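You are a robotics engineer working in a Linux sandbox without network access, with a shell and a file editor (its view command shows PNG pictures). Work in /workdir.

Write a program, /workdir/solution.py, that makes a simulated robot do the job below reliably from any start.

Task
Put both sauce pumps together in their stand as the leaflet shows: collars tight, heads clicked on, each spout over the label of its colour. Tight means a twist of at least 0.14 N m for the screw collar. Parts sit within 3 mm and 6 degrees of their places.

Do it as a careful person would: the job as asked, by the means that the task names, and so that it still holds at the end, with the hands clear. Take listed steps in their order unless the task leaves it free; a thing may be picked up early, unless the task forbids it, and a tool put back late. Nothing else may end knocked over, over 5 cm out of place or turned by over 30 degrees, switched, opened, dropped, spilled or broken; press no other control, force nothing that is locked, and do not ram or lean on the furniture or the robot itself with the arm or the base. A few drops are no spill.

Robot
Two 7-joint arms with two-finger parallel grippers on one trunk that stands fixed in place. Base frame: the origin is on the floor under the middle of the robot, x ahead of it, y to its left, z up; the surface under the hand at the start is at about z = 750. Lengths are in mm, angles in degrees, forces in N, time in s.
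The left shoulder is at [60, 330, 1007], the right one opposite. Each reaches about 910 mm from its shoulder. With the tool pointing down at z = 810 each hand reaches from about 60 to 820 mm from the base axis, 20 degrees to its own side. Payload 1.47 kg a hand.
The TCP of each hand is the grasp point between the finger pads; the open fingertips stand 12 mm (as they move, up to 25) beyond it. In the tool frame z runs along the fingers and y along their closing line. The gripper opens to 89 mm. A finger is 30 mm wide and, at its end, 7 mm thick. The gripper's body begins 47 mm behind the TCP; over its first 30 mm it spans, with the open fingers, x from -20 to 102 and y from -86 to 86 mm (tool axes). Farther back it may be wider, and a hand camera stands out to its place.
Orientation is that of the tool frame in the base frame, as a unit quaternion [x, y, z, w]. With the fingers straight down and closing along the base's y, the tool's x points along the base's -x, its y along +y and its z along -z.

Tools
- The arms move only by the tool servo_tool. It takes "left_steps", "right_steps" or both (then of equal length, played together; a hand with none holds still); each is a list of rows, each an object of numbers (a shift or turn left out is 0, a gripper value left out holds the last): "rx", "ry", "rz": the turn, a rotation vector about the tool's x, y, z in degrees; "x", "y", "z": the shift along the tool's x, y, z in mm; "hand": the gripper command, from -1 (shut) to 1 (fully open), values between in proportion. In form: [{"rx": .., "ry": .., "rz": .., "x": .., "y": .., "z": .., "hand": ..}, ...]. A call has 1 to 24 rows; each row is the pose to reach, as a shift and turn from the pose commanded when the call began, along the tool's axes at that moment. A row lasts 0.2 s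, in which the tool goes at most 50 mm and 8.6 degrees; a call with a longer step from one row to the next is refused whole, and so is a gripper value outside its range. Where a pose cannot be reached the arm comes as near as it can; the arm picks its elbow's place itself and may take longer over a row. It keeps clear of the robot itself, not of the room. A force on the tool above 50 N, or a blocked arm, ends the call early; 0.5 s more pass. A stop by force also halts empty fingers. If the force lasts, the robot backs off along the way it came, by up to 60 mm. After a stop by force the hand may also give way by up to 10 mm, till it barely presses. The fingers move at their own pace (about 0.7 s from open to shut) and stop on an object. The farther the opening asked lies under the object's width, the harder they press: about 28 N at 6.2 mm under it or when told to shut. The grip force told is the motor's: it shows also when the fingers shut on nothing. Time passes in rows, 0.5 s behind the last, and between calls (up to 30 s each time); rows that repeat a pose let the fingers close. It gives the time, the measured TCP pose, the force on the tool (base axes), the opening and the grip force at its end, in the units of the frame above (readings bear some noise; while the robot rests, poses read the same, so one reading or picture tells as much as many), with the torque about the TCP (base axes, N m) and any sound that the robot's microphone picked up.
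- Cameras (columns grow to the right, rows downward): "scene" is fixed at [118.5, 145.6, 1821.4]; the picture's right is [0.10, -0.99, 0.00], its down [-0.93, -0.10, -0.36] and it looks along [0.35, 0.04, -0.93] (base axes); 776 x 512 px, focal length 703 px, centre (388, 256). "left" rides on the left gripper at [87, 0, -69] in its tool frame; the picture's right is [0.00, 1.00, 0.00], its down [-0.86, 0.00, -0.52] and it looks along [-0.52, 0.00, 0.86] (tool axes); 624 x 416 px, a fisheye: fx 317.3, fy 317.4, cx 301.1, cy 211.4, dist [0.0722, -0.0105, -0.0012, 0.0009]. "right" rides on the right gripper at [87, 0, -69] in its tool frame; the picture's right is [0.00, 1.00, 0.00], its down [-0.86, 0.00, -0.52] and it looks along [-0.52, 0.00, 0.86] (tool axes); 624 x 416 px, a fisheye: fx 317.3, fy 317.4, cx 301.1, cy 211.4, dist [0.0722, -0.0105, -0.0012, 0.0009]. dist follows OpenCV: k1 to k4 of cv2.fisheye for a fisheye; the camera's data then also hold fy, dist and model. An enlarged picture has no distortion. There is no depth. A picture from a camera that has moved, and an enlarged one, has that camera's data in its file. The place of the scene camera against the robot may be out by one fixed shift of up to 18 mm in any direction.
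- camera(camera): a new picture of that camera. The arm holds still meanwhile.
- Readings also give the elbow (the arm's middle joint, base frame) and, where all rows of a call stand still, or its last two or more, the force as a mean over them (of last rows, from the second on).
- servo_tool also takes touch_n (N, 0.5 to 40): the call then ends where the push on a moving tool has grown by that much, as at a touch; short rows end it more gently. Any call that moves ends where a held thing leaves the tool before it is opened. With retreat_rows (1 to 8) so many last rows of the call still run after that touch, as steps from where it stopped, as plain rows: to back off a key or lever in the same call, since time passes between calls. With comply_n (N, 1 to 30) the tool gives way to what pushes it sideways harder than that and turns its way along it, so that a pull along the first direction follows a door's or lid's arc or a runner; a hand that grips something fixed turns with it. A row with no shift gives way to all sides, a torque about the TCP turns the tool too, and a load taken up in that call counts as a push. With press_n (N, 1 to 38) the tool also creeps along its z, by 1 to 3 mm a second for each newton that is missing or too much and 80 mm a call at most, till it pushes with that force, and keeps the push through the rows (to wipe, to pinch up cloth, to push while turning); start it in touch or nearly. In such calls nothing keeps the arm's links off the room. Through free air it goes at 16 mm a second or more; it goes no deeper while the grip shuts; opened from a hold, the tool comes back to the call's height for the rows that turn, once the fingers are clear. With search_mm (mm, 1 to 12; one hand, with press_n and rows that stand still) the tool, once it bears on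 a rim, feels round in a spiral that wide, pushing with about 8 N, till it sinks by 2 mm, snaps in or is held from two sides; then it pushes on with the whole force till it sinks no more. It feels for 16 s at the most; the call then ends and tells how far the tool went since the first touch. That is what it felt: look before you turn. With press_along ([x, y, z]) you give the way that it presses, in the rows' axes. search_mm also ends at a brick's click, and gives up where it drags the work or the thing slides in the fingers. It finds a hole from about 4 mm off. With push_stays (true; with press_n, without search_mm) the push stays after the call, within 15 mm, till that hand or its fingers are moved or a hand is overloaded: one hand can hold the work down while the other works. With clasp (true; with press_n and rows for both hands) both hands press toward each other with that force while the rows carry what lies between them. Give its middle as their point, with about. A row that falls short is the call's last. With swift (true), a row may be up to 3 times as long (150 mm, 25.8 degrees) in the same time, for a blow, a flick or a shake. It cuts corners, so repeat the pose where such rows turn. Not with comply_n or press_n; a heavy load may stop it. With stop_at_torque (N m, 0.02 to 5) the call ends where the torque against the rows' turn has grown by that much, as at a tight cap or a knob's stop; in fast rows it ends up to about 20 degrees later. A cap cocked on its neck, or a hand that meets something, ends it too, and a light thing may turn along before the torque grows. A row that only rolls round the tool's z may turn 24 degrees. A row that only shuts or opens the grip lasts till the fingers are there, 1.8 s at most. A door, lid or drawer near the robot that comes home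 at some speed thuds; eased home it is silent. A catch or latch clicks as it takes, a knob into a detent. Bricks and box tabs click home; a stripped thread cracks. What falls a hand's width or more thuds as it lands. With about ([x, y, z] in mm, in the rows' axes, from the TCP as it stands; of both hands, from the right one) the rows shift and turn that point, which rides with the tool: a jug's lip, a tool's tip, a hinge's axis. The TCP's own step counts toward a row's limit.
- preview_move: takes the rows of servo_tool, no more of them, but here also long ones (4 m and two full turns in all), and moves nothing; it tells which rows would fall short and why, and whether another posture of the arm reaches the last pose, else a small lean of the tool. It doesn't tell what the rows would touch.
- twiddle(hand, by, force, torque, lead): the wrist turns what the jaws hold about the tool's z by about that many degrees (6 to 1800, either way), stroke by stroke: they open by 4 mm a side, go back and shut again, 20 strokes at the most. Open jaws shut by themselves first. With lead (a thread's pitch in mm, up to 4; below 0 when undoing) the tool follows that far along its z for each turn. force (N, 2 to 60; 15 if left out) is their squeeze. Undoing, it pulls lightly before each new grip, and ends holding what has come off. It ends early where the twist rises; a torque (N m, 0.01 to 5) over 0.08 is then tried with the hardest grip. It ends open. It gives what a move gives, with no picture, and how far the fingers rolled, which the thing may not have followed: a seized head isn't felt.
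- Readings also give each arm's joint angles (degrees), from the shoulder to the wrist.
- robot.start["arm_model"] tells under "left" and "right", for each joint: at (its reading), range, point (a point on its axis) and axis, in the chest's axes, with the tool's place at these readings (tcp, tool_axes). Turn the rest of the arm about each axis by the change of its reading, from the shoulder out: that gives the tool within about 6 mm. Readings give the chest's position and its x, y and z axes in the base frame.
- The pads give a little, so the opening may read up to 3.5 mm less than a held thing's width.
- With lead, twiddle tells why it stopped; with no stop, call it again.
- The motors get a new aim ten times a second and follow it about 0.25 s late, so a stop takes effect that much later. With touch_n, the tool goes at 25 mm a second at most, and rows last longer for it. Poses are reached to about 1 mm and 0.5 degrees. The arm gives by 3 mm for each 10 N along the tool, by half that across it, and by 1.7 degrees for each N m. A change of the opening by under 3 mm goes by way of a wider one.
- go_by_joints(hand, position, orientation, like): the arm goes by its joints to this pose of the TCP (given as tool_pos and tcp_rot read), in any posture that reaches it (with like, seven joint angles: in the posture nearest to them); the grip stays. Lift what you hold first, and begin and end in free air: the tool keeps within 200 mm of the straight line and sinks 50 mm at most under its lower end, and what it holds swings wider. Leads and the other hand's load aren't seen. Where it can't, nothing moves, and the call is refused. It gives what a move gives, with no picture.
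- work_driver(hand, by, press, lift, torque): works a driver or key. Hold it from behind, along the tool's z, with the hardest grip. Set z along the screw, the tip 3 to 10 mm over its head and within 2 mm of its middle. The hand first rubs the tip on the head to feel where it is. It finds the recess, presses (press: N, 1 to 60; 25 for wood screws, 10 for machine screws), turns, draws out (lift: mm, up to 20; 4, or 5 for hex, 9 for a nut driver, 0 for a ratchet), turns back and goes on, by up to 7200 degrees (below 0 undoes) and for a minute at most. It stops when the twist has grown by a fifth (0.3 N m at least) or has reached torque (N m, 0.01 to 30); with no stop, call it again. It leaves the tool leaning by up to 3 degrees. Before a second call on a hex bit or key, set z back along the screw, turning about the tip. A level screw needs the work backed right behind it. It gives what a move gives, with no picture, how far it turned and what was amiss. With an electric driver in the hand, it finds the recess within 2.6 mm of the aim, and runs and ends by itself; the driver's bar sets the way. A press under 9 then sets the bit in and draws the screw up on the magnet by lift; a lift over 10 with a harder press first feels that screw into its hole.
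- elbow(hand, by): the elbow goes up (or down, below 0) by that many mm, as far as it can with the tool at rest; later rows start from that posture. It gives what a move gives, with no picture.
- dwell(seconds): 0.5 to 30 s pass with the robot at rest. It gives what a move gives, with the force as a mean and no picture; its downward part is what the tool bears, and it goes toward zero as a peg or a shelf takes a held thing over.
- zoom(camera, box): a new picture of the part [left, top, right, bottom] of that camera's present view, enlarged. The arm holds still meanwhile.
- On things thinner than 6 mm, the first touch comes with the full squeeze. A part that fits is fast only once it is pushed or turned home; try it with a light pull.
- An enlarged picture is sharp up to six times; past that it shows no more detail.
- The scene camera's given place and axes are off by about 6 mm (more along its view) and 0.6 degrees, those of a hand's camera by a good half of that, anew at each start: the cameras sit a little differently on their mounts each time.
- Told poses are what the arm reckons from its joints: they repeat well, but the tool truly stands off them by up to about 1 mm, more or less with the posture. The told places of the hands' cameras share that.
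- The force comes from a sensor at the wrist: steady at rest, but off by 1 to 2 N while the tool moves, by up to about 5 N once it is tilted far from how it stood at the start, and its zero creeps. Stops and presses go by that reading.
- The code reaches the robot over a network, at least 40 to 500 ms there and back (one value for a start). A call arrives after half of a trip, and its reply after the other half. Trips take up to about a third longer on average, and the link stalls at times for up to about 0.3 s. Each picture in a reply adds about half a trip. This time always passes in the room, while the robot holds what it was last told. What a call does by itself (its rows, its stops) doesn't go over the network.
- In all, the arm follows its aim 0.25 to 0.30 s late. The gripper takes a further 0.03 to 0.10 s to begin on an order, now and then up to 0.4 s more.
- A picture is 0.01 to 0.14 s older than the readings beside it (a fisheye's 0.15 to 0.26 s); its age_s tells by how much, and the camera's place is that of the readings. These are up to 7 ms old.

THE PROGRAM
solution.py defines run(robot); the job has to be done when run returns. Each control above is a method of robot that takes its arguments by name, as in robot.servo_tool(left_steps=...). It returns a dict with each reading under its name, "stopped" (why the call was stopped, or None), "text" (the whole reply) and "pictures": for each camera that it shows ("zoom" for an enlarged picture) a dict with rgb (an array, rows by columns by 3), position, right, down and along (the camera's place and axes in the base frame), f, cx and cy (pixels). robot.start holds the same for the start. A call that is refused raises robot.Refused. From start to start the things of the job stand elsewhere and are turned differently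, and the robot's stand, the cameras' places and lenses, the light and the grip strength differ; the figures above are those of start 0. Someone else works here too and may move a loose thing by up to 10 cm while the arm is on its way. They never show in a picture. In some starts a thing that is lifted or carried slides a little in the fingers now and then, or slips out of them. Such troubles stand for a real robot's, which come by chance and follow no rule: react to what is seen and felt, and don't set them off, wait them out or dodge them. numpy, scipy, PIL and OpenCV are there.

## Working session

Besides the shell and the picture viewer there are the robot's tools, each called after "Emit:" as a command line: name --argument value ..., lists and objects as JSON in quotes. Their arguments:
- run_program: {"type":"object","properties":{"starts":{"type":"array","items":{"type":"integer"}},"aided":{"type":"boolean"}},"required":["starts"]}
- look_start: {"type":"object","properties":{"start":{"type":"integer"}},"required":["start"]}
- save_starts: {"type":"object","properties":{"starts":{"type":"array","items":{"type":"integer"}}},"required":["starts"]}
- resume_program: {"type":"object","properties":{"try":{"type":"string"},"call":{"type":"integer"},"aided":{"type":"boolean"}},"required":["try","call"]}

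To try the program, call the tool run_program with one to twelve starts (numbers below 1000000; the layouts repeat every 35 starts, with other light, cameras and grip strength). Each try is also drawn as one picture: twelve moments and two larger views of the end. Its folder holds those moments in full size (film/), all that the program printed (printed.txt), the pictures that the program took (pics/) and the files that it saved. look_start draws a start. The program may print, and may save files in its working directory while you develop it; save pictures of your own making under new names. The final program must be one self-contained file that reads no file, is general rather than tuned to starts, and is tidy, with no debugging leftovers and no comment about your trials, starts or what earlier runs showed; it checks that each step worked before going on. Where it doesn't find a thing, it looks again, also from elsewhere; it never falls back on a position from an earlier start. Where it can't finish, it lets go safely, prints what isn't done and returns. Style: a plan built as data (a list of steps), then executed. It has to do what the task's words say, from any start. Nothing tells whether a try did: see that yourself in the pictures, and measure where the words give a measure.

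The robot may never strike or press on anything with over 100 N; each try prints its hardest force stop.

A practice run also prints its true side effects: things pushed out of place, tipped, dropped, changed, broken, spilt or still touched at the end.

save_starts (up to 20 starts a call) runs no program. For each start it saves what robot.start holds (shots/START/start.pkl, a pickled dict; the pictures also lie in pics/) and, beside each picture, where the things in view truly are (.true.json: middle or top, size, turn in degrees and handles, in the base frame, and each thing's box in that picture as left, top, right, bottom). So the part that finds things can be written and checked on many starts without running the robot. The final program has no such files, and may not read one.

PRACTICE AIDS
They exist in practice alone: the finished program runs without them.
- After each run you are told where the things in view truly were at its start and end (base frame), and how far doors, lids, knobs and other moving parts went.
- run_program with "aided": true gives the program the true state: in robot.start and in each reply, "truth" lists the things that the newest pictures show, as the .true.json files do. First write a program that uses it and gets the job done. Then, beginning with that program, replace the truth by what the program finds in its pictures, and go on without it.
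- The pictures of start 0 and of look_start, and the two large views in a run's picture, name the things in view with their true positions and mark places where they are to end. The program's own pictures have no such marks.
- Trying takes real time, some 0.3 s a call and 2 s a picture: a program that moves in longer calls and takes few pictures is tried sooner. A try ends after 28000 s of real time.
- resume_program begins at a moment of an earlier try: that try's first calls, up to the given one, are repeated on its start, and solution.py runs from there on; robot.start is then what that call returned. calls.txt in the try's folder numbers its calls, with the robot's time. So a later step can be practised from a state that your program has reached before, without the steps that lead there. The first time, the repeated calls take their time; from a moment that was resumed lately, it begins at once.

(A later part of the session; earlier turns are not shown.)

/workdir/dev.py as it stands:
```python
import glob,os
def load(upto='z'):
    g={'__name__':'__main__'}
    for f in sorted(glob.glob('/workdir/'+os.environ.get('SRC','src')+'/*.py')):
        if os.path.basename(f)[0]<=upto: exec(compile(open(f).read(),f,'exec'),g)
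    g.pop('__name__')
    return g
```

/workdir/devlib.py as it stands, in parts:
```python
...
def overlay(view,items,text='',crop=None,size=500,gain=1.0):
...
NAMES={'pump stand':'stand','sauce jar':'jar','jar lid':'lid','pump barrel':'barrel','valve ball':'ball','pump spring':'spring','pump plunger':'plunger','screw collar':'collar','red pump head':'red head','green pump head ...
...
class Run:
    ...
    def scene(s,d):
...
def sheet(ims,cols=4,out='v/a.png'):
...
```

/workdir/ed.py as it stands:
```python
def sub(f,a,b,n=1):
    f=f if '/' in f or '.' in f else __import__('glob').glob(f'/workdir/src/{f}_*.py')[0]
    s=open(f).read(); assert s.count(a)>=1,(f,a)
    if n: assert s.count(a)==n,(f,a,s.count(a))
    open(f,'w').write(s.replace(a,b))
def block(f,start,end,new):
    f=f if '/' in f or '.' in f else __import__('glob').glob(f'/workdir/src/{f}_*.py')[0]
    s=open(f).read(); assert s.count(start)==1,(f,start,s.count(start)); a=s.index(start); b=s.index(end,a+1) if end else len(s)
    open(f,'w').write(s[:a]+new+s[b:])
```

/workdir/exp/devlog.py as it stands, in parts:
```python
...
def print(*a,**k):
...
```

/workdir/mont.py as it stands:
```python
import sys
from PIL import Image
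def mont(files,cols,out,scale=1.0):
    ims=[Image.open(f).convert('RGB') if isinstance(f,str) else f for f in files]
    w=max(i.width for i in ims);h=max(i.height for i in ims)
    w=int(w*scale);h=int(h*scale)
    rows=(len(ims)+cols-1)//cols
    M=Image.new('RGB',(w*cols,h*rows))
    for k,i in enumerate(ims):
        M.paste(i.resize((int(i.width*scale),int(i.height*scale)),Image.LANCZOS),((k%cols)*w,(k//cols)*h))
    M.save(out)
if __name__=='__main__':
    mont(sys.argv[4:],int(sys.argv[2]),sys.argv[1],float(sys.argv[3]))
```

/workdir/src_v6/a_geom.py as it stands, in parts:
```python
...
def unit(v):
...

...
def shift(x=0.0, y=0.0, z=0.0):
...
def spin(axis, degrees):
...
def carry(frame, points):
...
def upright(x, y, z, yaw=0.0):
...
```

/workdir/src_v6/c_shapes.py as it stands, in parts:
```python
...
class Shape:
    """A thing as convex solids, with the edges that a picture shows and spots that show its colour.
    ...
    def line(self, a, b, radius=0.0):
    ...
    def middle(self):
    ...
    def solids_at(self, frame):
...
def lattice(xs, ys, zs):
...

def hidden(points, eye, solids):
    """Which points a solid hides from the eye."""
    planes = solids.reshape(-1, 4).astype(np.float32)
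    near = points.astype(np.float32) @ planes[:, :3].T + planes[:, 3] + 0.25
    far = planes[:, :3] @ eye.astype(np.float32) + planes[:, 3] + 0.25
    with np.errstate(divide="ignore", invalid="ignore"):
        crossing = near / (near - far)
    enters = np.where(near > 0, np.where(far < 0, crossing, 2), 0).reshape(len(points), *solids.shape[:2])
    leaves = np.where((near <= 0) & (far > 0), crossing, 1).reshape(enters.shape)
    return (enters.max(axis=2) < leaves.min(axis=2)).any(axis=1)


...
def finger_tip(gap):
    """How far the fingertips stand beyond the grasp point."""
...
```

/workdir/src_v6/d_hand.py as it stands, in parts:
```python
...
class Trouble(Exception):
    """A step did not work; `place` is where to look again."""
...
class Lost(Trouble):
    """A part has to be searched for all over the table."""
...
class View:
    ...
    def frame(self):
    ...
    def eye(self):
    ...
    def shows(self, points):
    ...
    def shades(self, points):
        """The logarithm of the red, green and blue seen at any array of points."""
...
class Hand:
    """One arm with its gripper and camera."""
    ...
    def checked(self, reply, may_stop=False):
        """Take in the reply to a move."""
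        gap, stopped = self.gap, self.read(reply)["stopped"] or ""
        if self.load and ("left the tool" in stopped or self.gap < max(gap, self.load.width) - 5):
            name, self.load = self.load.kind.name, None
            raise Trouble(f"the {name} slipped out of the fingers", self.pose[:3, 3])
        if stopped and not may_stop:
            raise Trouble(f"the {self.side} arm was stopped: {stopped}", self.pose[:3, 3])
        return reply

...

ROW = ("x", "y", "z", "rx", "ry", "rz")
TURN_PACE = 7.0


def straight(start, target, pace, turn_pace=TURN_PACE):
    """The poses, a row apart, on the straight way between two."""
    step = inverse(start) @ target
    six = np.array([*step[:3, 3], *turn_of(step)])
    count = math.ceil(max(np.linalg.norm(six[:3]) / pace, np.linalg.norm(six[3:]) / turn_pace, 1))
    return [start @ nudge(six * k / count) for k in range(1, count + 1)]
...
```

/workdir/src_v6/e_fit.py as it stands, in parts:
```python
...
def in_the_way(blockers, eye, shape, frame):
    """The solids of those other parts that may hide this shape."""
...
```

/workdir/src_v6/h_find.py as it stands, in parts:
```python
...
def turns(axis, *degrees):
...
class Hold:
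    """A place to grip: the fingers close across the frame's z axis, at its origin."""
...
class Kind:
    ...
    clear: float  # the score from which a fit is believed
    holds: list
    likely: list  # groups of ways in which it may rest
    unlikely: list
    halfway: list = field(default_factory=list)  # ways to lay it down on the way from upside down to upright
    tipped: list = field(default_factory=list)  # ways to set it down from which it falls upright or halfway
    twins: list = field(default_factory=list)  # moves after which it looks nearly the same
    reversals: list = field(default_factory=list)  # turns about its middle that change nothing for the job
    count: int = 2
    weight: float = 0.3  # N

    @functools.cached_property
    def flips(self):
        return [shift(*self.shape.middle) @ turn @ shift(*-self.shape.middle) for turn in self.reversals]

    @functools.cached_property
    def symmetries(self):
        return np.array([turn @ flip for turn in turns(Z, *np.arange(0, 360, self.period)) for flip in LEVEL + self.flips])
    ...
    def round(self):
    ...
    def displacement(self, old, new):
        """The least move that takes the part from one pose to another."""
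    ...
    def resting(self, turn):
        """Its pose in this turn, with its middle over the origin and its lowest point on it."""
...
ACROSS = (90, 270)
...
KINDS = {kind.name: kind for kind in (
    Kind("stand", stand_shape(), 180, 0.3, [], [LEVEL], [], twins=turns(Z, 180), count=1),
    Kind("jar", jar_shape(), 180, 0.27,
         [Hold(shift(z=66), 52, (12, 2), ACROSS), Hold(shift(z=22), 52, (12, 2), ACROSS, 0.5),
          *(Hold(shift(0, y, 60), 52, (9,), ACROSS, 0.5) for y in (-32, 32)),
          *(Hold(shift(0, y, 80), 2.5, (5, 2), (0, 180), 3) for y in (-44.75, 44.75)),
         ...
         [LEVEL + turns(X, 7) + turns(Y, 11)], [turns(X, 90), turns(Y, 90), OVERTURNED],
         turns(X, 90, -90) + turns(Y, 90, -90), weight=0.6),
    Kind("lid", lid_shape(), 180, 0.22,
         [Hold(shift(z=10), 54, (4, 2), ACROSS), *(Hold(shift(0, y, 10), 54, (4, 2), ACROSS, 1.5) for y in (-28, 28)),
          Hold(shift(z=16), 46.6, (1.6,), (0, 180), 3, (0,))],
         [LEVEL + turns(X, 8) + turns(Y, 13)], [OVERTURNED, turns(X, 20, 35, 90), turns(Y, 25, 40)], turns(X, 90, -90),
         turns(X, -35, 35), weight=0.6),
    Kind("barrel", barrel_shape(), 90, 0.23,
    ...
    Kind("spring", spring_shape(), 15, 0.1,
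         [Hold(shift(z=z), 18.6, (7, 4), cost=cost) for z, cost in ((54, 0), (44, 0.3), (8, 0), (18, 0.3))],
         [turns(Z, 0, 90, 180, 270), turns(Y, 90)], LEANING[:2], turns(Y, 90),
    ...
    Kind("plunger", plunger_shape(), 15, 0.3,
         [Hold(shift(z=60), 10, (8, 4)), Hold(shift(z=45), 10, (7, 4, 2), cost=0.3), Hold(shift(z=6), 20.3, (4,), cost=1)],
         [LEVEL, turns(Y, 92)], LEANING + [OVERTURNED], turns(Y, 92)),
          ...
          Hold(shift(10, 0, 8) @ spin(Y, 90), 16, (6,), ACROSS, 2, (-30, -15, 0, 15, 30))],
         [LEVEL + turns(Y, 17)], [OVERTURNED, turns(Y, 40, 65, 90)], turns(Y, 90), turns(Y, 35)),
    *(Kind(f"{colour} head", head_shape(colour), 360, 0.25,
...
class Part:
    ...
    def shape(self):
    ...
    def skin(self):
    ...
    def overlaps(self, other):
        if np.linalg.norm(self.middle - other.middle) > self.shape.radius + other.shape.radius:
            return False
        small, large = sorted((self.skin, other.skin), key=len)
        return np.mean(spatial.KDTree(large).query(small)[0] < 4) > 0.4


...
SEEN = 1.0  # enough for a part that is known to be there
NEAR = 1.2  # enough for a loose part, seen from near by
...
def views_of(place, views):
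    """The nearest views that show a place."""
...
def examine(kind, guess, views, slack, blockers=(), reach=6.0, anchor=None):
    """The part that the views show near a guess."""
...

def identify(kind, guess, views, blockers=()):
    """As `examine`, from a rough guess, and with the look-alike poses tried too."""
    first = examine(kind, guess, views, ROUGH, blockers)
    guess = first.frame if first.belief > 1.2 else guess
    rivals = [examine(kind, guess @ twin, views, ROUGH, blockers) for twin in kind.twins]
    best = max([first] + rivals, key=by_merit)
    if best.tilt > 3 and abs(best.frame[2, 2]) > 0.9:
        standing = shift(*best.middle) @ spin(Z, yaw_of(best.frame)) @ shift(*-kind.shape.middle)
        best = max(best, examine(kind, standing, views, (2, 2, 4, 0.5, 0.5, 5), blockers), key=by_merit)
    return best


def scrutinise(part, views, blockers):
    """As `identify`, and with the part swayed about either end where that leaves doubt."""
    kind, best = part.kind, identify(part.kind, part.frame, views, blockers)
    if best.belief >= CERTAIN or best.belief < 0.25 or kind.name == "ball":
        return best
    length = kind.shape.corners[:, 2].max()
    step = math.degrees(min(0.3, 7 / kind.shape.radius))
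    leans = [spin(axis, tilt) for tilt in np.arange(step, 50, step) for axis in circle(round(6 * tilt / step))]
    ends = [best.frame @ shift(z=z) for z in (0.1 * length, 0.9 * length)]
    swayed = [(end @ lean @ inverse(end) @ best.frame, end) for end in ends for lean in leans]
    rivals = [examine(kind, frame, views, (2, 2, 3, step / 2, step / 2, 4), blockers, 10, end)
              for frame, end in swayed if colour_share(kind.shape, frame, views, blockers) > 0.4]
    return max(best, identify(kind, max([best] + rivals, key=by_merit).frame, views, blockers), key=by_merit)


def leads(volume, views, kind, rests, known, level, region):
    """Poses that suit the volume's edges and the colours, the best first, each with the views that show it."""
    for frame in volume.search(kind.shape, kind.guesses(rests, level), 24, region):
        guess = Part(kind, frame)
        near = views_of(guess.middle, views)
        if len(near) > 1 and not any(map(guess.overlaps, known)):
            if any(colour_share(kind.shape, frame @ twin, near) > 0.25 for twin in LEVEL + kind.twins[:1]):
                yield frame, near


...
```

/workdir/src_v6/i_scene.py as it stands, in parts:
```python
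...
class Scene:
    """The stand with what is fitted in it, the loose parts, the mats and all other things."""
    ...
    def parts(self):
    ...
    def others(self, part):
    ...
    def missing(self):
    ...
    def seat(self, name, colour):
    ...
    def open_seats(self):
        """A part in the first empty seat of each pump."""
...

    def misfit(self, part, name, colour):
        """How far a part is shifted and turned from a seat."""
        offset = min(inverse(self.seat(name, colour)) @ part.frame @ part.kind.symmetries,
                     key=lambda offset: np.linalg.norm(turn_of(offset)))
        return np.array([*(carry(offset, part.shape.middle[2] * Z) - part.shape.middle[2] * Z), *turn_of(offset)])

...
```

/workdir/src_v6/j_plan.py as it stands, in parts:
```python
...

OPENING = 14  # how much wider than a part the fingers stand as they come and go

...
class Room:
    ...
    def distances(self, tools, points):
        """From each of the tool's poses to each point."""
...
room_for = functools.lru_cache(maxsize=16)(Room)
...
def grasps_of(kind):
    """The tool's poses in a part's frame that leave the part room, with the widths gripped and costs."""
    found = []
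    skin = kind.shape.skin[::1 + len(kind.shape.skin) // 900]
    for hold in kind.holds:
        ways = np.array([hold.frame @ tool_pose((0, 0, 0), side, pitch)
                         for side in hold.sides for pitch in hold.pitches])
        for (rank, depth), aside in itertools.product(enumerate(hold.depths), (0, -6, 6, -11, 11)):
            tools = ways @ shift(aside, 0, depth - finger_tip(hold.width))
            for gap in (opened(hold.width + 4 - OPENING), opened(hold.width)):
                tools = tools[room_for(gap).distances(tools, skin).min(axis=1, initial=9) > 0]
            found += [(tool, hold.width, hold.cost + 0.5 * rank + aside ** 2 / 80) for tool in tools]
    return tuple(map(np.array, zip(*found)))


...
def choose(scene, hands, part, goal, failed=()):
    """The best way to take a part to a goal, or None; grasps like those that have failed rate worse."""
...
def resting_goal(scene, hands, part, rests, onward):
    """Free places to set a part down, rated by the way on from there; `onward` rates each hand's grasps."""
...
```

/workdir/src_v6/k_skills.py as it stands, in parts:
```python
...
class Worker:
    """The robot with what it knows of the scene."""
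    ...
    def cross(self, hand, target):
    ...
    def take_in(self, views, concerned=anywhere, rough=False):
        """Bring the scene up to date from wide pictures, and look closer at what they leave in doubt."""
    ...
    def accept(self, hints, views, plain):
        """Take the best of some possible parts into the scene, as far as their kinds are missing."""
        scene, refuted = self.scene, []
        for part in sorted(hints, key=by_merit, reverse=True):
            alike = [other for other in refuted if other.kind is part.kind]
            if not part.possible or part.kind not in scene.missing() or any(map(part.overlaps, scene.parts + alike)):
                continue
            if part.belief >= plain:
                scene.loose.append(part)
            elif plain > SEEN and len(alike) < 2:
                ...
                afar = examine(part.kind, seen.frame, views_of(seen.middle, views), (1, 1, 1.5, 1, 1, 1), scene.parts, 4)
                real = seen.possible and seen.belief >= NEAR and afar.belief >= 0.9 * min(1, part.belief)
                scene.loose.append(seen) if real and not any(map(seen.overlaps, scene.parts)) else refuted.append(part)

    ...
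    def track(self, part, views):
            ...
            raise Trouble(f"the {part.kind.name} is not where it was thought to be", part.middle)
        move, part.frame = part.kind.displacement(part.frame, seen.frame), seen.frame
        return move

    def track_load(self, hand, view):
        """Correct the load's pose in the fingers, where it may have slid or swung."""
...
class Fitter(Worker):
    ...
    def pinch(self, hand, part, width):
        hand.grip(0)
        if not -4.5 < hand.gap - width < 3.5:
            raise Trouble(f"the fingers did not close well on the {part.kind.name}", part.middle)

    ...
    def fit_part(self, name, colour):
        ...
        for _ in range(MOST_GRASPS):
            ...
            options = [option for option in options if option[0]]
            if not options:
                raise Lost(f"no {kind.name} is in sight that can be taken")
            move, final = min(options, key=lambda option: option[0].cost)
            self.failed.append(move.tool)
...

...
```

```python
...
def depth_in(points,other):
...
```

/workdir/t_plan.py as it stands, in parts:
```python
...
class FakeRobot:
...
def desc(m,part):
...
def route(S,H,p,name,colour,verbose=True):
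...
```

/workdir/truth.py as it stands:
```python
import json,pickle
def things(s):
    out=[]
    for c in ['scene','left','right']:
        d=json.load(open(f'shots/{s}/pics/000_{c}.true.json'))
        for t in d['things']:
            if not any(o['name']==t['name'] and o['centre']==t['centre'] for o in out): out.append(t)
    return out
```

View /workdir/v/a.png

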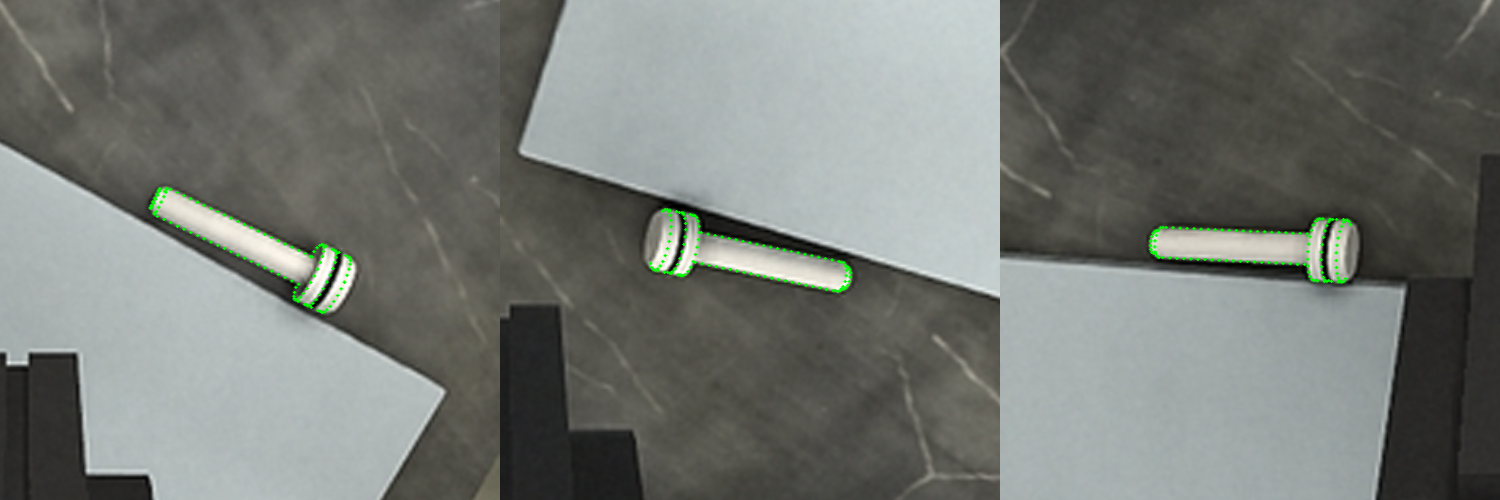

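```bash
cd /workdir; export OMP_NUM_THREADS=1 OPENBLAS_NUM_THREADS=1; python3 - <<'E'
from ed import *
# shapes: depth inside solids
sub('c','''def hidden(points, eye, solids):''','''def depth_in(solids, points):
    """How deep each point lies in any of the solids (below 0: outside them all)."""
    return -(np.einsum("skj,...j->...sk", solids[..., :3], points) + solids[..., 3]).max(axis=-1).min(axis=-1, initial=np.inf)


def hidden(points, eye, solids):''')
# thin grips
sub('d','''self.gap < max(gap, self.load.width) - 5):''','''self.gap < least_gap(max(gap, self.load.width))):''')
sub('d','''ROW = ("x", "y", "z", "rx", "ry", "rz")
TURN_PACE = 7.0

''','''ROW = ("x", "y", "z", "rx", "ry", "rz")
TURN_PACE = 7.0


def least_gap(width):
    """The least opening that the fingers may read with something this wide between them."""
    return max(width - 5, 0.4 * width)

''')
sub('k','''        if not -4.5 < hand.gap - width < 3.5:''','''        if not least_gap(width) < hand.gap < width + 3.5:''')
# kinds
sub('h','''    count: int = 2
''','''    waist: float = 0.0  # the height about which it looks nearly the same upside down, if any
    count: int = 2
''')
sub('h','''turns(X, 90, -90) + turns(Y, 90, -90), weight=0.6),''','''turns(X, 90, -90) + turns(Y, 90, -90), waist=44, weight=0.6),''')
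sub('h','''turns(X, -35, 35), weight=0.6),''','''turns(X, -35, 35), waist=10, weight=0.6),''')
sub('h','''turns(Y, 90), turns(Y, 35)),''','''turns(Y, 90), turns(Y, 35), waist=8),''')
sub('h','''[Hold(shift(z=10), 54, (4, 2), ACROSS),''','''[Hold(shift(z=10), 54, (4, 2, 0), ACROSS),''')
sub('h','''[Hold(shift(z=z), 18.6, (7, 4), cost=cost) for z, cost in ((54, 0), (44, 0.3), (8, 0), (18, 0.3))],''',
'''[*(Hold(shift(z=z), 18.6, (7, 4), cost=cost) for z, cost in ((54, 0), (44, 0.3), (8, 0), (18, 0.3))),
          Hold(shift(z=31) @ spin(Y, 90), 62, (5,), ACROSS, 4, (-30, -15, 0, 15, 30))],''')
sub('h','''Hold(shift(z=45), 10, (7, 4, 2), cost=0.3), Hold(shift(z=6), 20.3, (4,), cost=1)],''',
'''Hold(shift(z=45), 10, (7, 4, 2), cost=0.3), Hold(shift(z=6), 20.3, (4,), cost=1),
          Hold(shift(z=6), 20.3, (1,), (0, 180), 4, (-90, 90))],''')
sub('h','''        if np.linalg.norm(self.middle - other.middle) > self.shape.radius + other.shape.radius:
            return False
        small, large = sorted((self.skin, other.skin), key=len)
        return np.mean(spatial.KDTree(large).query(small)[0] < 4) > 0.4
''','''        distance = np.linalg.norm(self.middle - other.middle)
        if distance > self.shape.radius + other.shape.radius:
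            return False
        small, large = sorted((self.skin, other.skin), key=len)
        return (self.kind is other.kind and distance < 11) or np.mean(spatial.KDTree(large).query(small)[0] < 4) > 0.4

    def clashes(self, others):
        """Whether it takes up the room of other parts."""
        near = [other for other in others if np.linalg.norm(self.middle - other.middle) < self.shape.radius + other.shape.radius]
        solids = np.vstack([self.shape.solids[:0], *(other.shape.solids_at(other.frame) for other in near)])
        return np.mean(depth_in(solids, self.skin[::3]) > 3) > 0.2 or any(map(self.overlaps, near))
''')
sub('h','''def identify(kind, guess, views, blockers=()):''','''def openness(frame, views, blockers):
    """The evidence that a jar's top end is the open one: there the rim is lighter than what lies within it."""
    rims = [np.vstack([lattice((-x, x), np.linspace(-36, 36, 9), [88]), lattice(np.linspace(-16, 16, 5), (-y, y), [88])])
            for x, y in ((24.8, 44.8), (20, 40))]
    rims, total = carry(frame, rims), 0.0
    for view in views:
        facing = frame[:3, 2] @ unit(view.eye - carry(frame, 88 * Z))
        solids = np.vstack([view.own_solids, in_the_way(blockers, view.eye, KINDS["jar"].shape, frame)])
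        seen = view.shows(rims[0]) & ~hidden(rims[0] + frame[:3, 2], view.eye, solids)
        if facing > 0.38 and seen.mean() > 0.6:
            rim, within = view.shades(rims[:, seen]).mean(axis=2)
            total += facing * np.clip(np.median(rim - within) - 0.14, -0.14, 0.14)
    return total


def right_way_up(part, views, blockers):
    """The part, or its upside-down double where the views speak for that."""
    kind = part.kind
    if not kind.waist or part.belief < SEEN:
        return part
    turned = part.frame @ shift(z=kind.waist) @ spin(X, 180) @ shift(z=-kind.waist)
    double = examine(kind, turned, views, (1.5, 1.5, 2, 2, 2, 2), blockers, 5)
    if kind.name == "jar":
        return double if openness(double.frame, views, blockers) > openness(part.frame, views, blockers) + 0.04 else part
    return double if double.belief > 1.09 * part.belief else part


def identify(kind, guess, views, blockers=()):''')
sub('h','''blockers), key=by_merit)
    return best


def scrutinise''','''blockers), key=by_merit)
    return right_way_up(best, views, blockers)


def scrutinise''')
sub('h','''    return max(best, identify(kind, max([best] + rivals, key=by_merit).frame, views, blockers), key=by_merit)''',
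'''    rivals = [rival for rival in rivals if not rival.clashes(blockers)]
    return max(best, identify(kind, max([best] + rivals, key=by_merit).frame, views, blockers), key=by_merit)''')
sub('h','''        if len(near) > 1 and not any(map(guess.overlaps, known)):''','''        if len(near) > 1 and not guess.clashes(known):''')
sub('i','''    def misfit(self, part, name, colour):''','''    def admits(self, part):
        """Whether a part can be where it seems to be: in free room, or in an empty seat."""
        if any(seat.kind is part.kind and seat.overlaps(part) for seat in self.open_seats()):
            return part.possible and not any(map(part.overlaps, self.loose))
        return part.possible and not part.clashes(self.parts)

    def misfit(self, part, name, colour):''')
sub('k','''            if not part.possible or part.kind not in scene.missing() or any(map(part.overlaps, scene.parts + alike)):''',
'''            if part.kind not in scene.missing() or not scene.admits(part) or any(map(part.overlaps, alike)):''')
sub('k','''                real = seen.possible and seen.belief >= NEAR and afar.belief >= 0.9 * min(1, part.belief)
                scene.loose.append(seen) if real and not any(map(seen.overlaps, scene.parts)) else refuted.append(part)''',
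'''                real = scene.admits(seen) and seen.belief >= NEAR and afar.belief >= 0.9 * min(1, part.belief)
                scene.loose.append(seen) if real else refuted.append(part)''')
sub('k','''        move, part.frame = part.kind.displacement(part.frame, seen.frame), seen.frame
        return move

    def track_load''','''        double = right_way_up(seen, views, self.scene.others(part))
        move, part.frame = part.kind.displacement(part.frame, seen.frame), double.frame
        if double is not seen:
            raise Trouble(f"the {part.kind.name} lies the other way up")
        return move

    def track_load''')
sub('k','''            if not options:
                raise Lost(''','''            if not options:
                scene.loose = [part for part in scene.loose if part.kind is not kind]
                raise Lost(''')
sub('j','''                tools = tools[room_for(gap).distances(tools, skin).min(axis=1, initial=9) > 0]
''','''                tools = tools[room_for(gap).distances(tools, skin).min(axis=1, initial=9) > 0]
            if hold.width > THIN:
                tools = tools[depth_in(kind.shape.solids, pads @ tools[:, :3, :3].transpose(0, 2, 1) + tools[:, None, :3, 3]).max(axis=1) < 0]
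''')
sub('j','''        for (rank, depth), aside in itertools.product''','''        pads = lattice(np.linspace(-15.5, 15.5, 11), (-hold.width / 2 - 1.5, hold.width / 2 + 1.5), finger_tip(hold.width) - np.array([-0.3, 8, 16]))
        for (rank, depth), aside in itertools.product''')
sub('j','''OPENING = 14  #''','''THIN = 5  # a grip narrower than this is on a wall, with a finger inside the part
OPENING = 14  #''')
E
cat > /tmp/g.py <<'E'
from devlib import *
import collections
for k in KINDS.values():
    if k.holds: g,w,c=grasps_of(k); print(k.name,len(g),dict(collections.Counter(w.tolist())))
E
PYTHONPATH=.:$PYTHONPATH SRC=src_v6 python3 /tmp/g.py;PYTHONPATH=.:$PYTHONPATH python3 /tmp/g.py
```

```text
jar 952 {52.0: 668, 2.5: 144, 88.0: 140}
lid 1256 {54.0: 1246, 46.6: 10}
barrel 7256 {26.8: 7256}
ball 5760 {14: 5760}
spring 23040 {18.6: 23040}
plunger 14592 {10.0: 11712, 20.3: 2880}
collar 6410 {37.2: 6360, 16.0: 50}
red head 3883 {32.9: 1453, 27.8: 642, 8.0: 1788}
green head 3883 {32.9: 1453, 27.8: 642, 8.0: 1788}
jar 952 {52.0: 668, 2.5: 144, 88.0: 140}
lid 1476 {54.0: 1466, 46.6: 10}
barrel 7032 {26.8: 7032}
ball 5760 {14: 5760}
spring 23090 {18.6: 23040, 62.0: 50}
plunger 14612 {10.0: 11712, 20.3: 2900}
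collar 6410 {37.2: 6360, 16.0: 50}
red head 3217 {32.9: 1453, 27.8: 478, 8.0: 1286}
green head 3217 {32.9: 1453, 27.8: 478, 8.0: 1286}
```

```bash
cd /workdir; export OMP_NUM_THREADS=1 OPENBLAS_NUM_THREADS=1; python3 - <<'E'
from ed import *
sub('h','''Hold(shift(z=6), 20.3, (1,), (0, 180), 4, (-90, 90))],''','''Hold(shift(z=6), 20.3, (1, 0), (0, 180), 4, (-95, -85, 85, 95))],''')
E
cat > /tmp/p16.py <<'E'
from t_plan import *
R=Run('021_start16'); S=R.scene(R.R['scenes'][5]); F=FakeRobot(16); H=[Hand(F,'left'),Hand(F,'right')]
p=[p for p in S.loose if p.kind.name=='plunger'][0]; f0=p.frame.copy()
print(route(S,H,p,'plunger','green'))
S.loose.remove(p)
e=S.mats[0]; way=unit(np.append(e[1]-e[0],0)); out=np.cross(way,Z); mid=np.append((e[0]+e[1])/2,750)
for name,rest,d in (('spring',spin(Y,90),9.3),('barrel',spin(Y,87),16),('ball',np.eye(4),7),('lid',spin(Z,90),27),('lid',spin(Z,90)@spin(X,180),27),('collar',np.eye(4),18.7),('collar',spin(X,180),18.7),('red head',spin(X,83),10)):
    k=KINDS[name]; q=Part(k,upright(*(mid+d*out),math.degrees(math.atan2(way[1],way[0])))@k.resting(rest)); S.loose.append(q)
    print(name,route(S,H,q,name.split()[-1] if name in('collar','red head') else 'plunger' if 0 else name,'green') if name not in('collar','red head') else desc(choose(S,H,q,resting_goal(S,H,q,[rest],{h:np.zeros(len(grasps_of(k)[0])) for h in H})),q)); S.loose.remove(q)
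E
PYTHONPATH=.:$PYTHONPATH python3 /tmp/p16.py; cat t_mc.py
```

```text
['4s 15.4 l w20.3 lean 0->3 tip [ 1. -0.  6.] to [581. 372. 769.] t92', '2s 6.8 l w10.0 lean 47->45 tip [ 5. -0. 49.] to [447. 128. 837.] t0']
spring ['4s 17.2 l w62.0 lean 15->15 tip [ 3.  7. 31.] to [492. 355. 767.] t90', '3s 8.9 r w18.6 lean 45->45 tip [ 5. -0. 19.] to [447. 128. 837.] t0']
barrel ['2s 10.5 l w26.8 lean 42->45 tip [-5. -0. 51.] to [429. 371. 758.] t0', '0s 0.4 l w26.8 lean 0->0 tip [-0.  0. 94.] to [447. 127. 765.] t0']
ball ['1s 5.2 l w14 lean 0->0 tip [  0. -11.   2.] to [447. 128. 768.] t0']
lid ['1s 3.7 l w46.6 lean 0->0 tip [-0. -0. 14.] to [447. 127. 840.] t0']
lid ['2s 6.6 l w54.0 lean 0->0 tip [ 0. -0. 10.] to [414. 386. 777.] t180', '2s 20.9 l w54.0 lean 45->45 tip [0. 4. 6.] to [414. 395. 805.] t90', '2s 9.9 l w54.0 lean 30->25 tip [0. 3. 8.] to [414. 391. 782.] t35', '0s 5.4 l w54.0 lean 15->15 tip [ 0. 39. 11.] to [447. 127. 840.] t0']
collar 3.6 l w37.2 lean 0->0 tip [ 0. -0.  4.] to [429. 371. 758.] t0
collar 3.6 l w37.2 lean 0->0 tip [-0.  0. 14.] to [429. 371. 774.] t180
red head 8.6 l w8.0 lean 8->8 tip [35. -4. 15.] to [461. 363. 772.] t83
from t_plan import *
RUNS=['020_start%d'%k for k in (36,37,41,42,43,46,49,53,59,66)]+['019_start10','019_start20']
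RESTS={'jar':[spin(X,0),spin(X,90),spin(Y,90),spin(X,180)],'lid':[spin(X,0),spin(X,180)],'barrel':[spin(Y,87),spin(X,180)],'ball':[spin(X,0)],
 'spring':[spin(Y,90)],'plunger':[spin(Y,92),spin(X,180)],'collar':[spin(X,0),spin(X,180),spin(Y,90)],'head':[spin(X,0),spin(X,83),spin(X,-83),spin(X,180)]}
def case(seed,only=None):
    g=np.random.default_rng(seed); run=RUNS[g.integers(len(RUNS))]; S,H=setup(run)
    opts=[(n,k) for n in RESTS for k in range(len(RESTS[n])) if not only or n in only or f'{n}{k}' in only]; name,k=opts[g.integers(len(opts))]; col=list(POCKETS)[g.integers(2)]
    for n,c in itertools.product(SEATS,POCKETS):
        cand=[p for p in S.loose if p.kind is kind_for(n,c)]
        if (n,c)==(name,col): break
        if cand: S.loose.remove(cand[0])
        S.pumps[c][n]=Part(kind_for(n,c),S.seat(n,c))
    if not cand: return None
    p=cand[0]; org=p.middle; tree=spatial.KDTree(S.obstacles(S.others(p)))
    for _ in range(200):
        xy=(org+(S.stand.middle-org)*g.uniform())[:2]+g.normal(0,45,2)
        p.frame=upright(*xy,0,g.uniform(0,360))@p.kind.resting(RESTS[name][k]); gr=S.ground(p.corners)
        if gr.max()>760 or gr.max()!=gr.min(): continue
        p.frame=moved(p.frame,gr.max()*Z)
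        if tree.query(p.skin)[0].min()>4: return run,S,H,p,name,k,col,tree.query(p.skin)[0].min()
if __name__=='__main__':
    only=sys.argv[3:]
    for seed in range(int(sys.argv[1]),int(sys.argv[2])):
        c=case(seed,only)
        if not c: continue
        run,S,H,p,name,k,col,room=c; at=p.middle.round(); r=route(S,H,p,name,col)
        costs=[float(x.split()[1]) for x in r if 'None' not in x]
        print(seed,'FAIL' if 'None' in r[-1] or len(r)==5 else 'ok',f'{name}{k}',run[4:],at,f'room {room:.0f} r',[round(h.bearing(at)[1]) for h in H],'|',' | '.join(r),flush=True)
```

```bash
cd /workdir; export OMP_NUM_THREADS=1 OPENBLAS_NUM_THREADS=1; for r in 47 22 17; do grep  "FORCED\|!!\|scene[0-9]" runs/021_start$r/log.txt | cut -c1-170 | tr -s ' ' | head -16; echo; done; cat t_take.py
```

```text
 56 #34 scene0 10 views: rh:2.6 lid:2.4 lid:2.3 col:2.1 bar:2.0 bar:2.0 bal:2.0 jar:2.2(t9) plu:1.9 gh:1.9 bal:1.8 col:1.9(t15) missing {'stand': 1, 'jar': 1, 'sprin
 125 #62 scene1 19 views: jar:2.5 rh:2.5 gh:2.5 lid:2.3 bal:2.2 bal:2.2 bar:2.1 lid:2.1 jar:2.5(t9) spr:2.1 bar:2.0 plu:1.9 col:1.8 plu:1.7 col:2.0(t16) spr:1.7 missi
 223 #105 FORCED DROP jar [735.5 361.2 877.5]
 228 #108 !! While trying to fit the jar of the green pump: the jar slipped out of the fingers.
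 270 #136 scene2 5 views: rh:2.5 gh:2.5 lid:2.3 bal:2.2 bal:2.2 bar:2.1 lid:2.1 spr:2.1 bar:2.0 plu:1.9 col:1.8 plu:1.7 col:2.0(t16) spr:1.7 jar:1.8 missing {}
 431 #237 FORCED DROP lid [600.2 99.6 897.4]
 435 #240 !! While trying to fit the lid of the green pump: the lid slipped out of the fingers.
 561 #289 scene3 5 views: rh:2.5 gh:2.5 bal:2.2 bar:2.1 bar:2.0 plu:1.9 col:1.8 plu:1.7 col:2.0(t16) spr:1.7 bal:2.2 spr:2.3 lid:2.2(t3) missing {}
 561 #289 !! While trying to fit the lid of the green pump: no lid is in sight that can be taken.
 684 #357 scene4 20 views: rh:2.6 gh:2.3 bal:2.4 bar:2.3 bar:2.2 plu:1.9 col:2.0 plu:1.7 col:1.9(t16) spr:1.2 bal:2.1 spr:1.7 lid:2.6 missing {}
 684 #357 !! While trying to fit the lid of the green pump: no lid is in sight that can be taken.
 769 #412 scene5 18 views: rh:2.7 gh:2.4 bal:2.4 bar:2.1 bar:2.1 plu:1.8 col:1.9 plu:1.8 col:1.9(t16) spr:1.6 bal:1.9 spr:1.8 lid:2.5 missing {}
 769 #412 !! While trying to fit the lid of the green pump: no lid is in sight that can be taken.
 866 #467 scene6 18 views: rh:2.6 gh:2.3 bal:2.3 bar:2.3 bar:2.2 plu:1.8 col:1.9 plu:1.8 col:2.0(t16) spr:1.3 bal:2.0 spr:1.9 lid:1.3 missing {}
 866 #467 !! While trying to fit the lid of the green pump: no lid is in sight that can be taken.
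 879 #469 !! Not done: fit the lid of the green pump; fit the barrel of the red pump; fit the barrel of the green pump; fit the ball of the red pump; fit the ball of t

 64 #34 scene0 10 views: gh:2.5 bal:2.4 bal:2.2 lid:1.8 bar:1.7 col:1.7 jar:1.6 lid:1.8(t16) bar:1.5 rh:1.4 spr:1.3 plu:1.3 plu:1.3 missing {'jar': 1, 'spring': 1, '
 250 #87 scene1 17 views: gh:2.3 bal:2.2 bal:2.2 rh:2.1 lid:2.0 jar:2.0 col:1.8 bar:1.7 jar:1.7 col:1.7 lid:1.8(t14) bar:2.0 plu:1.6 plu:1.7 spr:2.0 spr:2.5 missing {
 282 #102 FORCED DROP jar [709.3 409.8 914.4]
 287 #105 !! While trying to fit the jar of the red pump: the jar slipped out of the fingers.
 323 #126 scene2 5 views: gh:2.3 bal:2.2 bal:2.2 rh:2.1 lid:2.0 col:1.8 bar:1.7 col:1.7 lid:1.8(t14) bar:2.0 plu:1.6 plu:1.7 spr:2.0 spr:2.5 jar:1.9 jar:2.1 missing 
 476 #197 !! While trying to fit the lid of the red pump: the lid slipped out of the fingers.
 518 #221 scene3 5 views: gh:2.3 bal:2.2 bal:2.2 rh:2.1 col:1.8 bar:1.7 col:1.7 bar:2.0 plu:1.6 plu:1.7 spr:2.0 spr:2.5 lid:2.1(t15) lid:2.3 missing {}
 542 #234 FORCED DROP lid [490.4 346.8 834.4]
 547 #237 !! While trying to fit the lid of the red pump: the lid slipped out of the fingers.
 590 #261 scene4 5 views: gh:2.3 bal:2.2 bal:2.2 rh:2.1 col:1.8 bar:1.7 col:1.7 bar:2.0 plu:1.6 plu:1.7 spr:2.0 spr:2.5 lid:1.9(t16) lid:2.1 missing {}
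 667 #303 FORCED DROP lid [592.2 88.3 890.4]
 671 #306 !! While trying to fit the lid of the green pump: the lid slipped out of the fingers.
 831 #358 scene5 5 views: gh:2.3 bal:2.2 bal:2.2 rh:2.1 col:1.8 bar:1.7 bar:2.0 plu:1.6 plu:1.7 spr:2.0 col:2.0 spr:1.4 lid:1.5(t52) missing {}
 864 #365 !! While trying to fit the lid of the green pump: something is in the way of the lid.
 901 #385 scene6 5 views: gh:2.3 bal:2.2 bal:2.2 col:1.8 bar:2.0 plu:1.6 plu:1.7 spr:2.0 rh:2.1 bar:1.8 col:2.3 spr:1.2 lid:1.6(t54) missing {}
 916 #391 !! While trying to fit the lid of the green pump: the lid is not where it was thought to be.

 56 #34 scene0 10 views: gh:2.6 lid:2.5 col:2.4 rh:2.3 lid:2.3 bal:2.2 col:2.2 bal:2.0 jar:2.2(t7) plu:1.9 spr:1.5 missing {'jar': 1, 'barrel': 2, 'spring': 1, 'plun
 178 #68 scene1 17 views: rh:2.6 lid:2.5 bal:2.5 gh:2.4 bal:2.4 lid:2.4 col:2.1 col:2.1 plu:1.9 bar:1.9 bar:1.9 jar:2.1(t8) plu:1.8 jar:1.8(t9) spr:3.0 spr:3.9 missin
 206 #81 FORCED DROP jar [506.7 284.2 848.3]
 210 #84 !! While trying to fit the jar of the red pump: the jar slipped out of the fingers.
 249 #108 scene2 5 views: rh:2.6 lid:2.5 bal:2.5 gh:2.4 bal:2.4 lid:2.4 col:2.1 col:2.1 plu:1.9 bar:1.9 bar:1.9 plu:1.8 jar:1.8(t9) spr:3.0 spr:3.9 jar:2.0 missing {
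 317 #149 FORCED DROP jar [714. 364.3 888.6]
 337 #162 !! While trying to fit the jar of the green pump: the jar is not where it was thought to be.
 381 #186 scene3 5 views: rh:2.6 lid:2.5 bal:2.5 gh:2.4 lid:2.4 col:2.1 col:2.1 bar:1.9 bar:1.9 plu:1.8 spr:3.9 bal:2.3 plu:1.8 spr:1.4 jar:1.3(t16) missing {}
 381 #186 !! While trying to fit the jar of the green pump: no jar is in sight that can be taken.
 474 #235 scene4 16 views: rh:2.3 lid:2.2 bal:2.3 gh:2.5 lid:2.3 col:2.0 col:1.9 bar:2.0 bar:1.9 plu:1.6 spr:1.4 bal:1.7 plu:1.8 spr:1.4 jar:1.0(t17) missing {}
 474 #235 !! While trying to fit the jar of the green pump: no jar is in sight that can be taken.
 658 #312 scene5 17 views: rh:2.5 lid:2.0 bal:2.4 gh:2.4 lid:2.3 col:2.1 col:1.9 bar:2.0 bar:1.9 plu:1.6 spr:1.4 bal:2.1 plu:1.9 spr:1.4 jar:2.5(t97) missing {}
 707 #338 !! While trying to fit the jar of the green pump: the jar is not where it was thought to be.
 860 #392 scene6 5 views: rh:2.5 lid:2.0 bal:2.4 gh:2.4 lid:2.3 col:2.1 col:1.9 bar:2.0 bar:1.9 plu:1.6 spr:1.4 bal:2.3 plu:1.8 spr:1.3 jar:1.3(t89) missing {}
 860 #392 !! While trying to fit the jar of the green pump: no jar is in sight that can be taken.
 950 #441 scene7 16 views: rh:2.5 lid:2.2 bal:2.2 gh:2.4 lid:2.3 col:2.0 col:1.9 bar:1.7 bar:1.8 plu:1.6 spr:1.4 bal:1.7 plu:1.9 spr:1.4 jar:1.3(t90) missing {}

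from devlib import *
class W(Worker):
    def __init__(s): s.scene=Scene()
    def close_ups(s,pts): print('   closer',pts.mean(0)); return []
for run in sys.argv[1:]:
    R=Run(run.split(':')[0]); sc=R.R['scenes'][int(run.split(':')[1])]; V=[R.view(i) for i in sc['views']]
    T=[dict(t,name=NAMES[t['name']]) for t in things(int(R.name.split('start')[1])%35) if t['name'] in NAMES]
    w=W(); t0=time.time(); w.take_in(V)
    def d(p):
        c=[np.linalg.norm(p.middle-t['centre']) for t in T if t['name']==p.kind.name]; return f"{p.kind.name[:5]}:{p.belief:.1f}(t{p.tilt:.0f}){'' if c and min(c)<8 else '?'}"
    print(run,f'{time.time()-t0:.0f}s',' '.join(map(d,w.scene.parts)),{k.name:n for k,n in w.scene.missing().items()})
```

```bash
cd /workdir; export OMP_NUM_THREADS=1 OPENBLAS_NUM_THREADS=1; cat > t_re.py <<'E'
# replay a search offline: RUN:scene:kind  (the kind is taken out of the scene first)
from devlib import *
import devlib
class W(Worker):
    def __init__(s): s.scene=Scene()
    def close_ups(s,pts): return views_of(pts.mean(0),s.V)[:3]
    def accept(s,hints,views,plain):
        for p in sorted(hints,key=by_merit,reverse=True)[:4]:
            if p.possible: print('     hint',d(p),'admits',s.scene.admits(p))
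        Worker.accept(s,hints,views,plain)
def d(p):
    c=[(np.linalg.norm(p.middle-t['centre']),t['tilt']) for t in T if NAMES.get(t['name'])==p.kind.name]
    return f"{p.kind.name}:{p.belief:.2f} t{p.tilt:.0f} at {p.middle.round()} err {min(c,default=(999,0))[0]:.0f} (true t{min(c,default=(999,0))[1]})"
for a in sys.argv[1:]:
    run,k,kind=a.split(':'); R=Run(run); sc=R.R['scenes'][int(k)]; w=W(); w.V=V=[R.view(i) for i in sc['views']]
    T=[t for v in V for t in v.truth]; w.scene=S=R.scene(sc); S.loose=[p for p in S.loose if p.kind.name!=kind]
    print(a,{(tuple(t['centre']),t['tilt']) for t in T if NAMES.get(t['name'])==kind})
    c=np.mean([v.eye for v in V],axis=0); t0=time.time()
    w.take_in(V,anywhere if len(V)>5 else lambda places: np.linalg.norm(places[...,:2]-c[:2],axis=-1)<190)
    print(f'  {time.time()-t0:.0f}s',[d(p) for p in S.loose if p.kind.name==kind],flush=True)
E
(python3 t_re.py 021_start47:3:lid 021_start22:5:lid 021_start17:3:jar 021_start17:6:jar > /tmp/o1 2>&1 & python3 t_re.py 021_start19:3:lid 021_start19:4:lid 021_start29:4:lid 021_start33:2:jar 021_start45:6:barrel 021_start27:3:spring > /tmp/o2 2>&1; wait); cat /tmp/o1 /tmp/o2
```

```text
021_start47:3:lid {((657.0, 192.0, 849.0), 0), ((545.0, 109.0, 797.0), 90)}
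     hint lid:0.87 t9 at [830. -21. 773.] err 285 (true t0) admits True
     hint lid:0.69 t21 at [841. -43. 774.] err 308 (true t0) admits True
     hint lid:0.60 t32 at [820. -23. 775.] err 280 (true t0) admits True
     hint lid:0.70 t0 at [687. 183. 802.] err 57 (true t0) admits False
     hint lid:2.29 t0 at [656. 192. 849.] err 1 (true t0) admits False
     hint lid:1.52 t1 at [656. 192. 853.] err 4 (true t0) admits False
     hint lid:0.93 t0 at [630. 199. 849.] err 28 (true t0) admits False
     hint lid:0.61 t0 at [630. 199. 854.] err 28 (true t0) admits False
     hint lid:0.80 t76 at [412. 291. 781.] err 226 (true t90) admits True
     hint lid:0.71 t76 at [412. 257. 781.] err 200 (true t90) admits True
     hint lid:0.68 t91 at [392. 202. 797.] err 179 (true t90) admits True
     hint lid:0.56 t104 at [787.   1. 806.] err 235 (true t0) admits True
  159s []
021_start22:5:lid {((579.0, 29.0, 849.0), 0), ((582.0, 76.0, 821.0), 52)}
     hint lid:0.67 t3 at [766. -79. 760.] err 234 (true t0) admits True
     hint lid:0.64 t0 at [766. -61. 758.] err 227 (true t0) admits True
     hint lid:0.62 t1 at [384. 257. 762.] err 275 (true t52) admits True
     hint lid:0.62 t0 at [377. 300. 761.] err 310 (true t52) admits True
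     hint lid:0.82 t0 at [766. -74. 757.] err 233 (true t0) admits True
     hint lid:0.63 t0 at [378. 293. 761.] err 303 (true t52) admits True
     hint lid:0.61 t0 at [385. 251. 761.] err 271 (true t52) admits True
     hint lid:0.69 t42 at [761. -61. 778.] err 216 (true t0) admits True
     hint lid:1.58 t50 at [582.  76. 820.] err 1 (true t52) admits True
  114s ['lid:1.40 t51 at [582.  76. 820.] err 1 (true t52)']
021_start17:3:jar {((597.0, 172.0, 802.0), 0), ((757.0, 385.0, 781.0), 83)}
     hint jar:1.36 t180 at [466. -87. 799.] err 290 (true t0) admits True
     hint jar:1.29 t90 at [484. -65. 801.] err 262 (true t0) admits True
     hint jar:1.21 t90 at [484. -86. 779.] err 283 (true t0) admits True
     hint jar:1.20 t89 at [595.  98. 778.] err 78 (true t0) admits False
  26s ['jar:1.45 t179 at [466. -87. 800.] err 290 (true t0)']
021_start17:6:jar {((597.0, 172.0, 802.0), 0), ((772.0, 386.0, 776.0), 90)}
     hint jar:0.61 t0 at [596. 122. 801.] err 50 (true t0) admits True
     hint jar:0.61 t9 at [482. 354. 797.] err 215 (true t0) admits True
     hint jar:1.30 t91 at [595. 101. 778.] err 75 (true t0) admits False
     hint jar:1.26 t92 at [578. 101. 777.] err 78 (true t0) admits False
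     hint jar:1.02 t94 at [611. 100. 777.] err 78 (true t0) admits False
  99s ['jar:1.29 t169 at [505. 331. 798.] err 184 (true t0)']
021_start19:3:lid {((619.0, 315.0, 767.0), 180), ((444.0, 336.0, 767.0), 0)}
     hint lid:2.24 t0 at [445. 336. 766.] err 1 (true t0) admits True
     hint lid:1.69 t180 at [620. 315. 766.] err 2 (true t180) admits True
     hint lid:0.80 t0 at [429. 313. 766.] err 27 (true t0) admits True
     hint lid:0.73 t0 at [606.  85. 850.] err 245 (true t180) admits True
  24s ['lid:2.24 t2 at [445. 336. 766.] err 1 (true t0)', 'lid:1.66 t178 at [620. 315. 765.] err 2 (true t180)']
021_start19:4:lid {((604.0, 85.0, 849.0), 0), ((607.0, 175.0, 851.0), 180)}
  2s []
021_start29:4:lid {((624.0, 127.0, 849.0), 0), ((611.0, 36.0, 851.0), 180)}
  2s []
021_start33:2:jar {((584.0, 472.0, 802.0), 0), ((626.0, 586.0, 802.0), 0)}
     hint jar:2.40 t0 at [626. 586. 802.] err 0 (true t0) admits True
     hint jar:2.17 t0 at [584. 472. 802.] err 1 (true t0) admits True
     hint jar:2.16 t0 at [584. 472. 802.] err 1 (true t0) admits True
     hint jar:0.82 t0 at [586. 475. 800.] err 3 (true t0) admits True
  12s ['jar:2.40 t0 at [626. 586. 802.] err 0 (true t0)', 'jar:2.17 t0 at [584. 472. 802.] err 1 (true t0)']
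021_start45:6:barrel {((627.0, 124.0, 766.0), 87), ((595.0, 116.0, 782.0), 112)}
     hint collar:1.25 t0 at [760. -64. 775.] err 285 (true t14) admits True
     hint barrel:1.26 t87 at [628. 125. 767.] err 2 (true t87) admits True
     hint barrel:1.83 t112 at [596. 117. 782.] err 1 (true t112) admits True
     hint barrel:0.82 t70 at [595. 117. 782.] err 1 (true t112) admits True
     hint barrel:0.69 t108 at [574. 369. 780.] err 251 (true t87) admits True
     hint barrel:0.64 t102 at [472. 138. 780.] err 125 (true t112) admits True
     hint barrel:0.68 t83 at [743. 194. 820.] err 146 (true t87) admits True
     hint barrel:0.65 t179 at [719. 199. 845.] err 142 (true t87) admits True
     hint barrel:0.64 t86 at [804. 216. 813.] err 204 (true t87) admits True
     hint barrel:0.98 t88 at [720. 234. 869.] err 177 (true t87) admits True
     hint barrel:0.88 t90 at [742. 195. 870.] err 171 (true t87) admits True
     hint barrel:0.62 t0 at [725. 251. 909.] err 215 (true t87) admits True
     hint barrel:0.71 t178 at [785. 207. 911.] err 229 (true t87) admits True
     hint barrel:1.08 t89 at [596. 351. 765.] err 230 (true t87) admits True
     hint barrel:1.02 t88 at [630. 125. 769.] err 4 (true t87) admits True
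     hint barrel:0.66 t59 at [729. 112. 795.] err 106 (true t87) admits False
  201s ['barrel:1.87 t112 at [596. 117. 782.] err 1 (true t112)']
021_start27:3:spring {((453.0, -277.0, 759.0), 90), ((526.0, 175.0, 829.0), 0)}
     hint spring:0.80 t80 at [ 445. -132.  762.] err 146 (true t90) admits True
     hint spring:0.77 t10 at [690.  52. 790.] err 209 (true t0) admits True
     hint spring:0.76 t9 at [675.   3. 779.] err 233 (true t0) admits True
  34s ['spring:1.39 t18 at [690.  51. 789.] err 210 (true t0)', 'spring:1.57 t24 at [674.   6. 798.] err 227 (true t0)']
```

```bash
cd /workdir; export OMP_NUM_THREADS=1 OPENBLAS_NUM_THREADS=1; cat > /tmp/s.py <<'E'
from devlib import *
ims=[]
for run,k,c,kn in (('021_start47',3,(545,109,797),'lid'),('021_start17',3,(757,385,781),'jar'),('021_start17',3,(466,-87,799),'jar')):
    R=Run(run); V=[R.view(i) for i in R.R['scenes'][k]['views']]; c=np.array(c,float)
    print([v.eye.round() for v in V],len(views_of(c,V)))
    for v in (views_of(c,V)+V)[:4]:
        b=Shape().line((-60,0,0),(-57,0,0)).line((60,0,0),(57,0,0)).line((0,60,0),(0,57,0)).line((0,-60,0),(0,-57,0))
        ims.append(overlay(v,[(b,shift(*c),(0,255,0))],f'{run} v{v.index}',crop=1.8,size=400,gain=1.3))
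sheet(ims)
E
PYTHONPATH=.:$PYTHONPATH python3 /tmp/s.py
```

```text
[array([ 708.,   57., 1093.]), array([ 676.,  188., 1093.]), array([ 536.,  199., 1093.]), array([ 484.,   73., 1092.]), array([ 595.,  -16., 1088.])] 5
[array([ 339.,  144., 1088.]), array([ 392.,  269., 1088.]), array([ 525.,  259., 1088.]), array([ 556.,  128., 1088.]), array([ 442.,   55., 1087.])] 1
[array([ 339.,  144., 1088.]), array([ 392.,  269., 1088.]), array([ 525.,  259., 1088.]), array([ 556.,  128., 1088.]), array([ 442.,   55., 1087.])] 3
```

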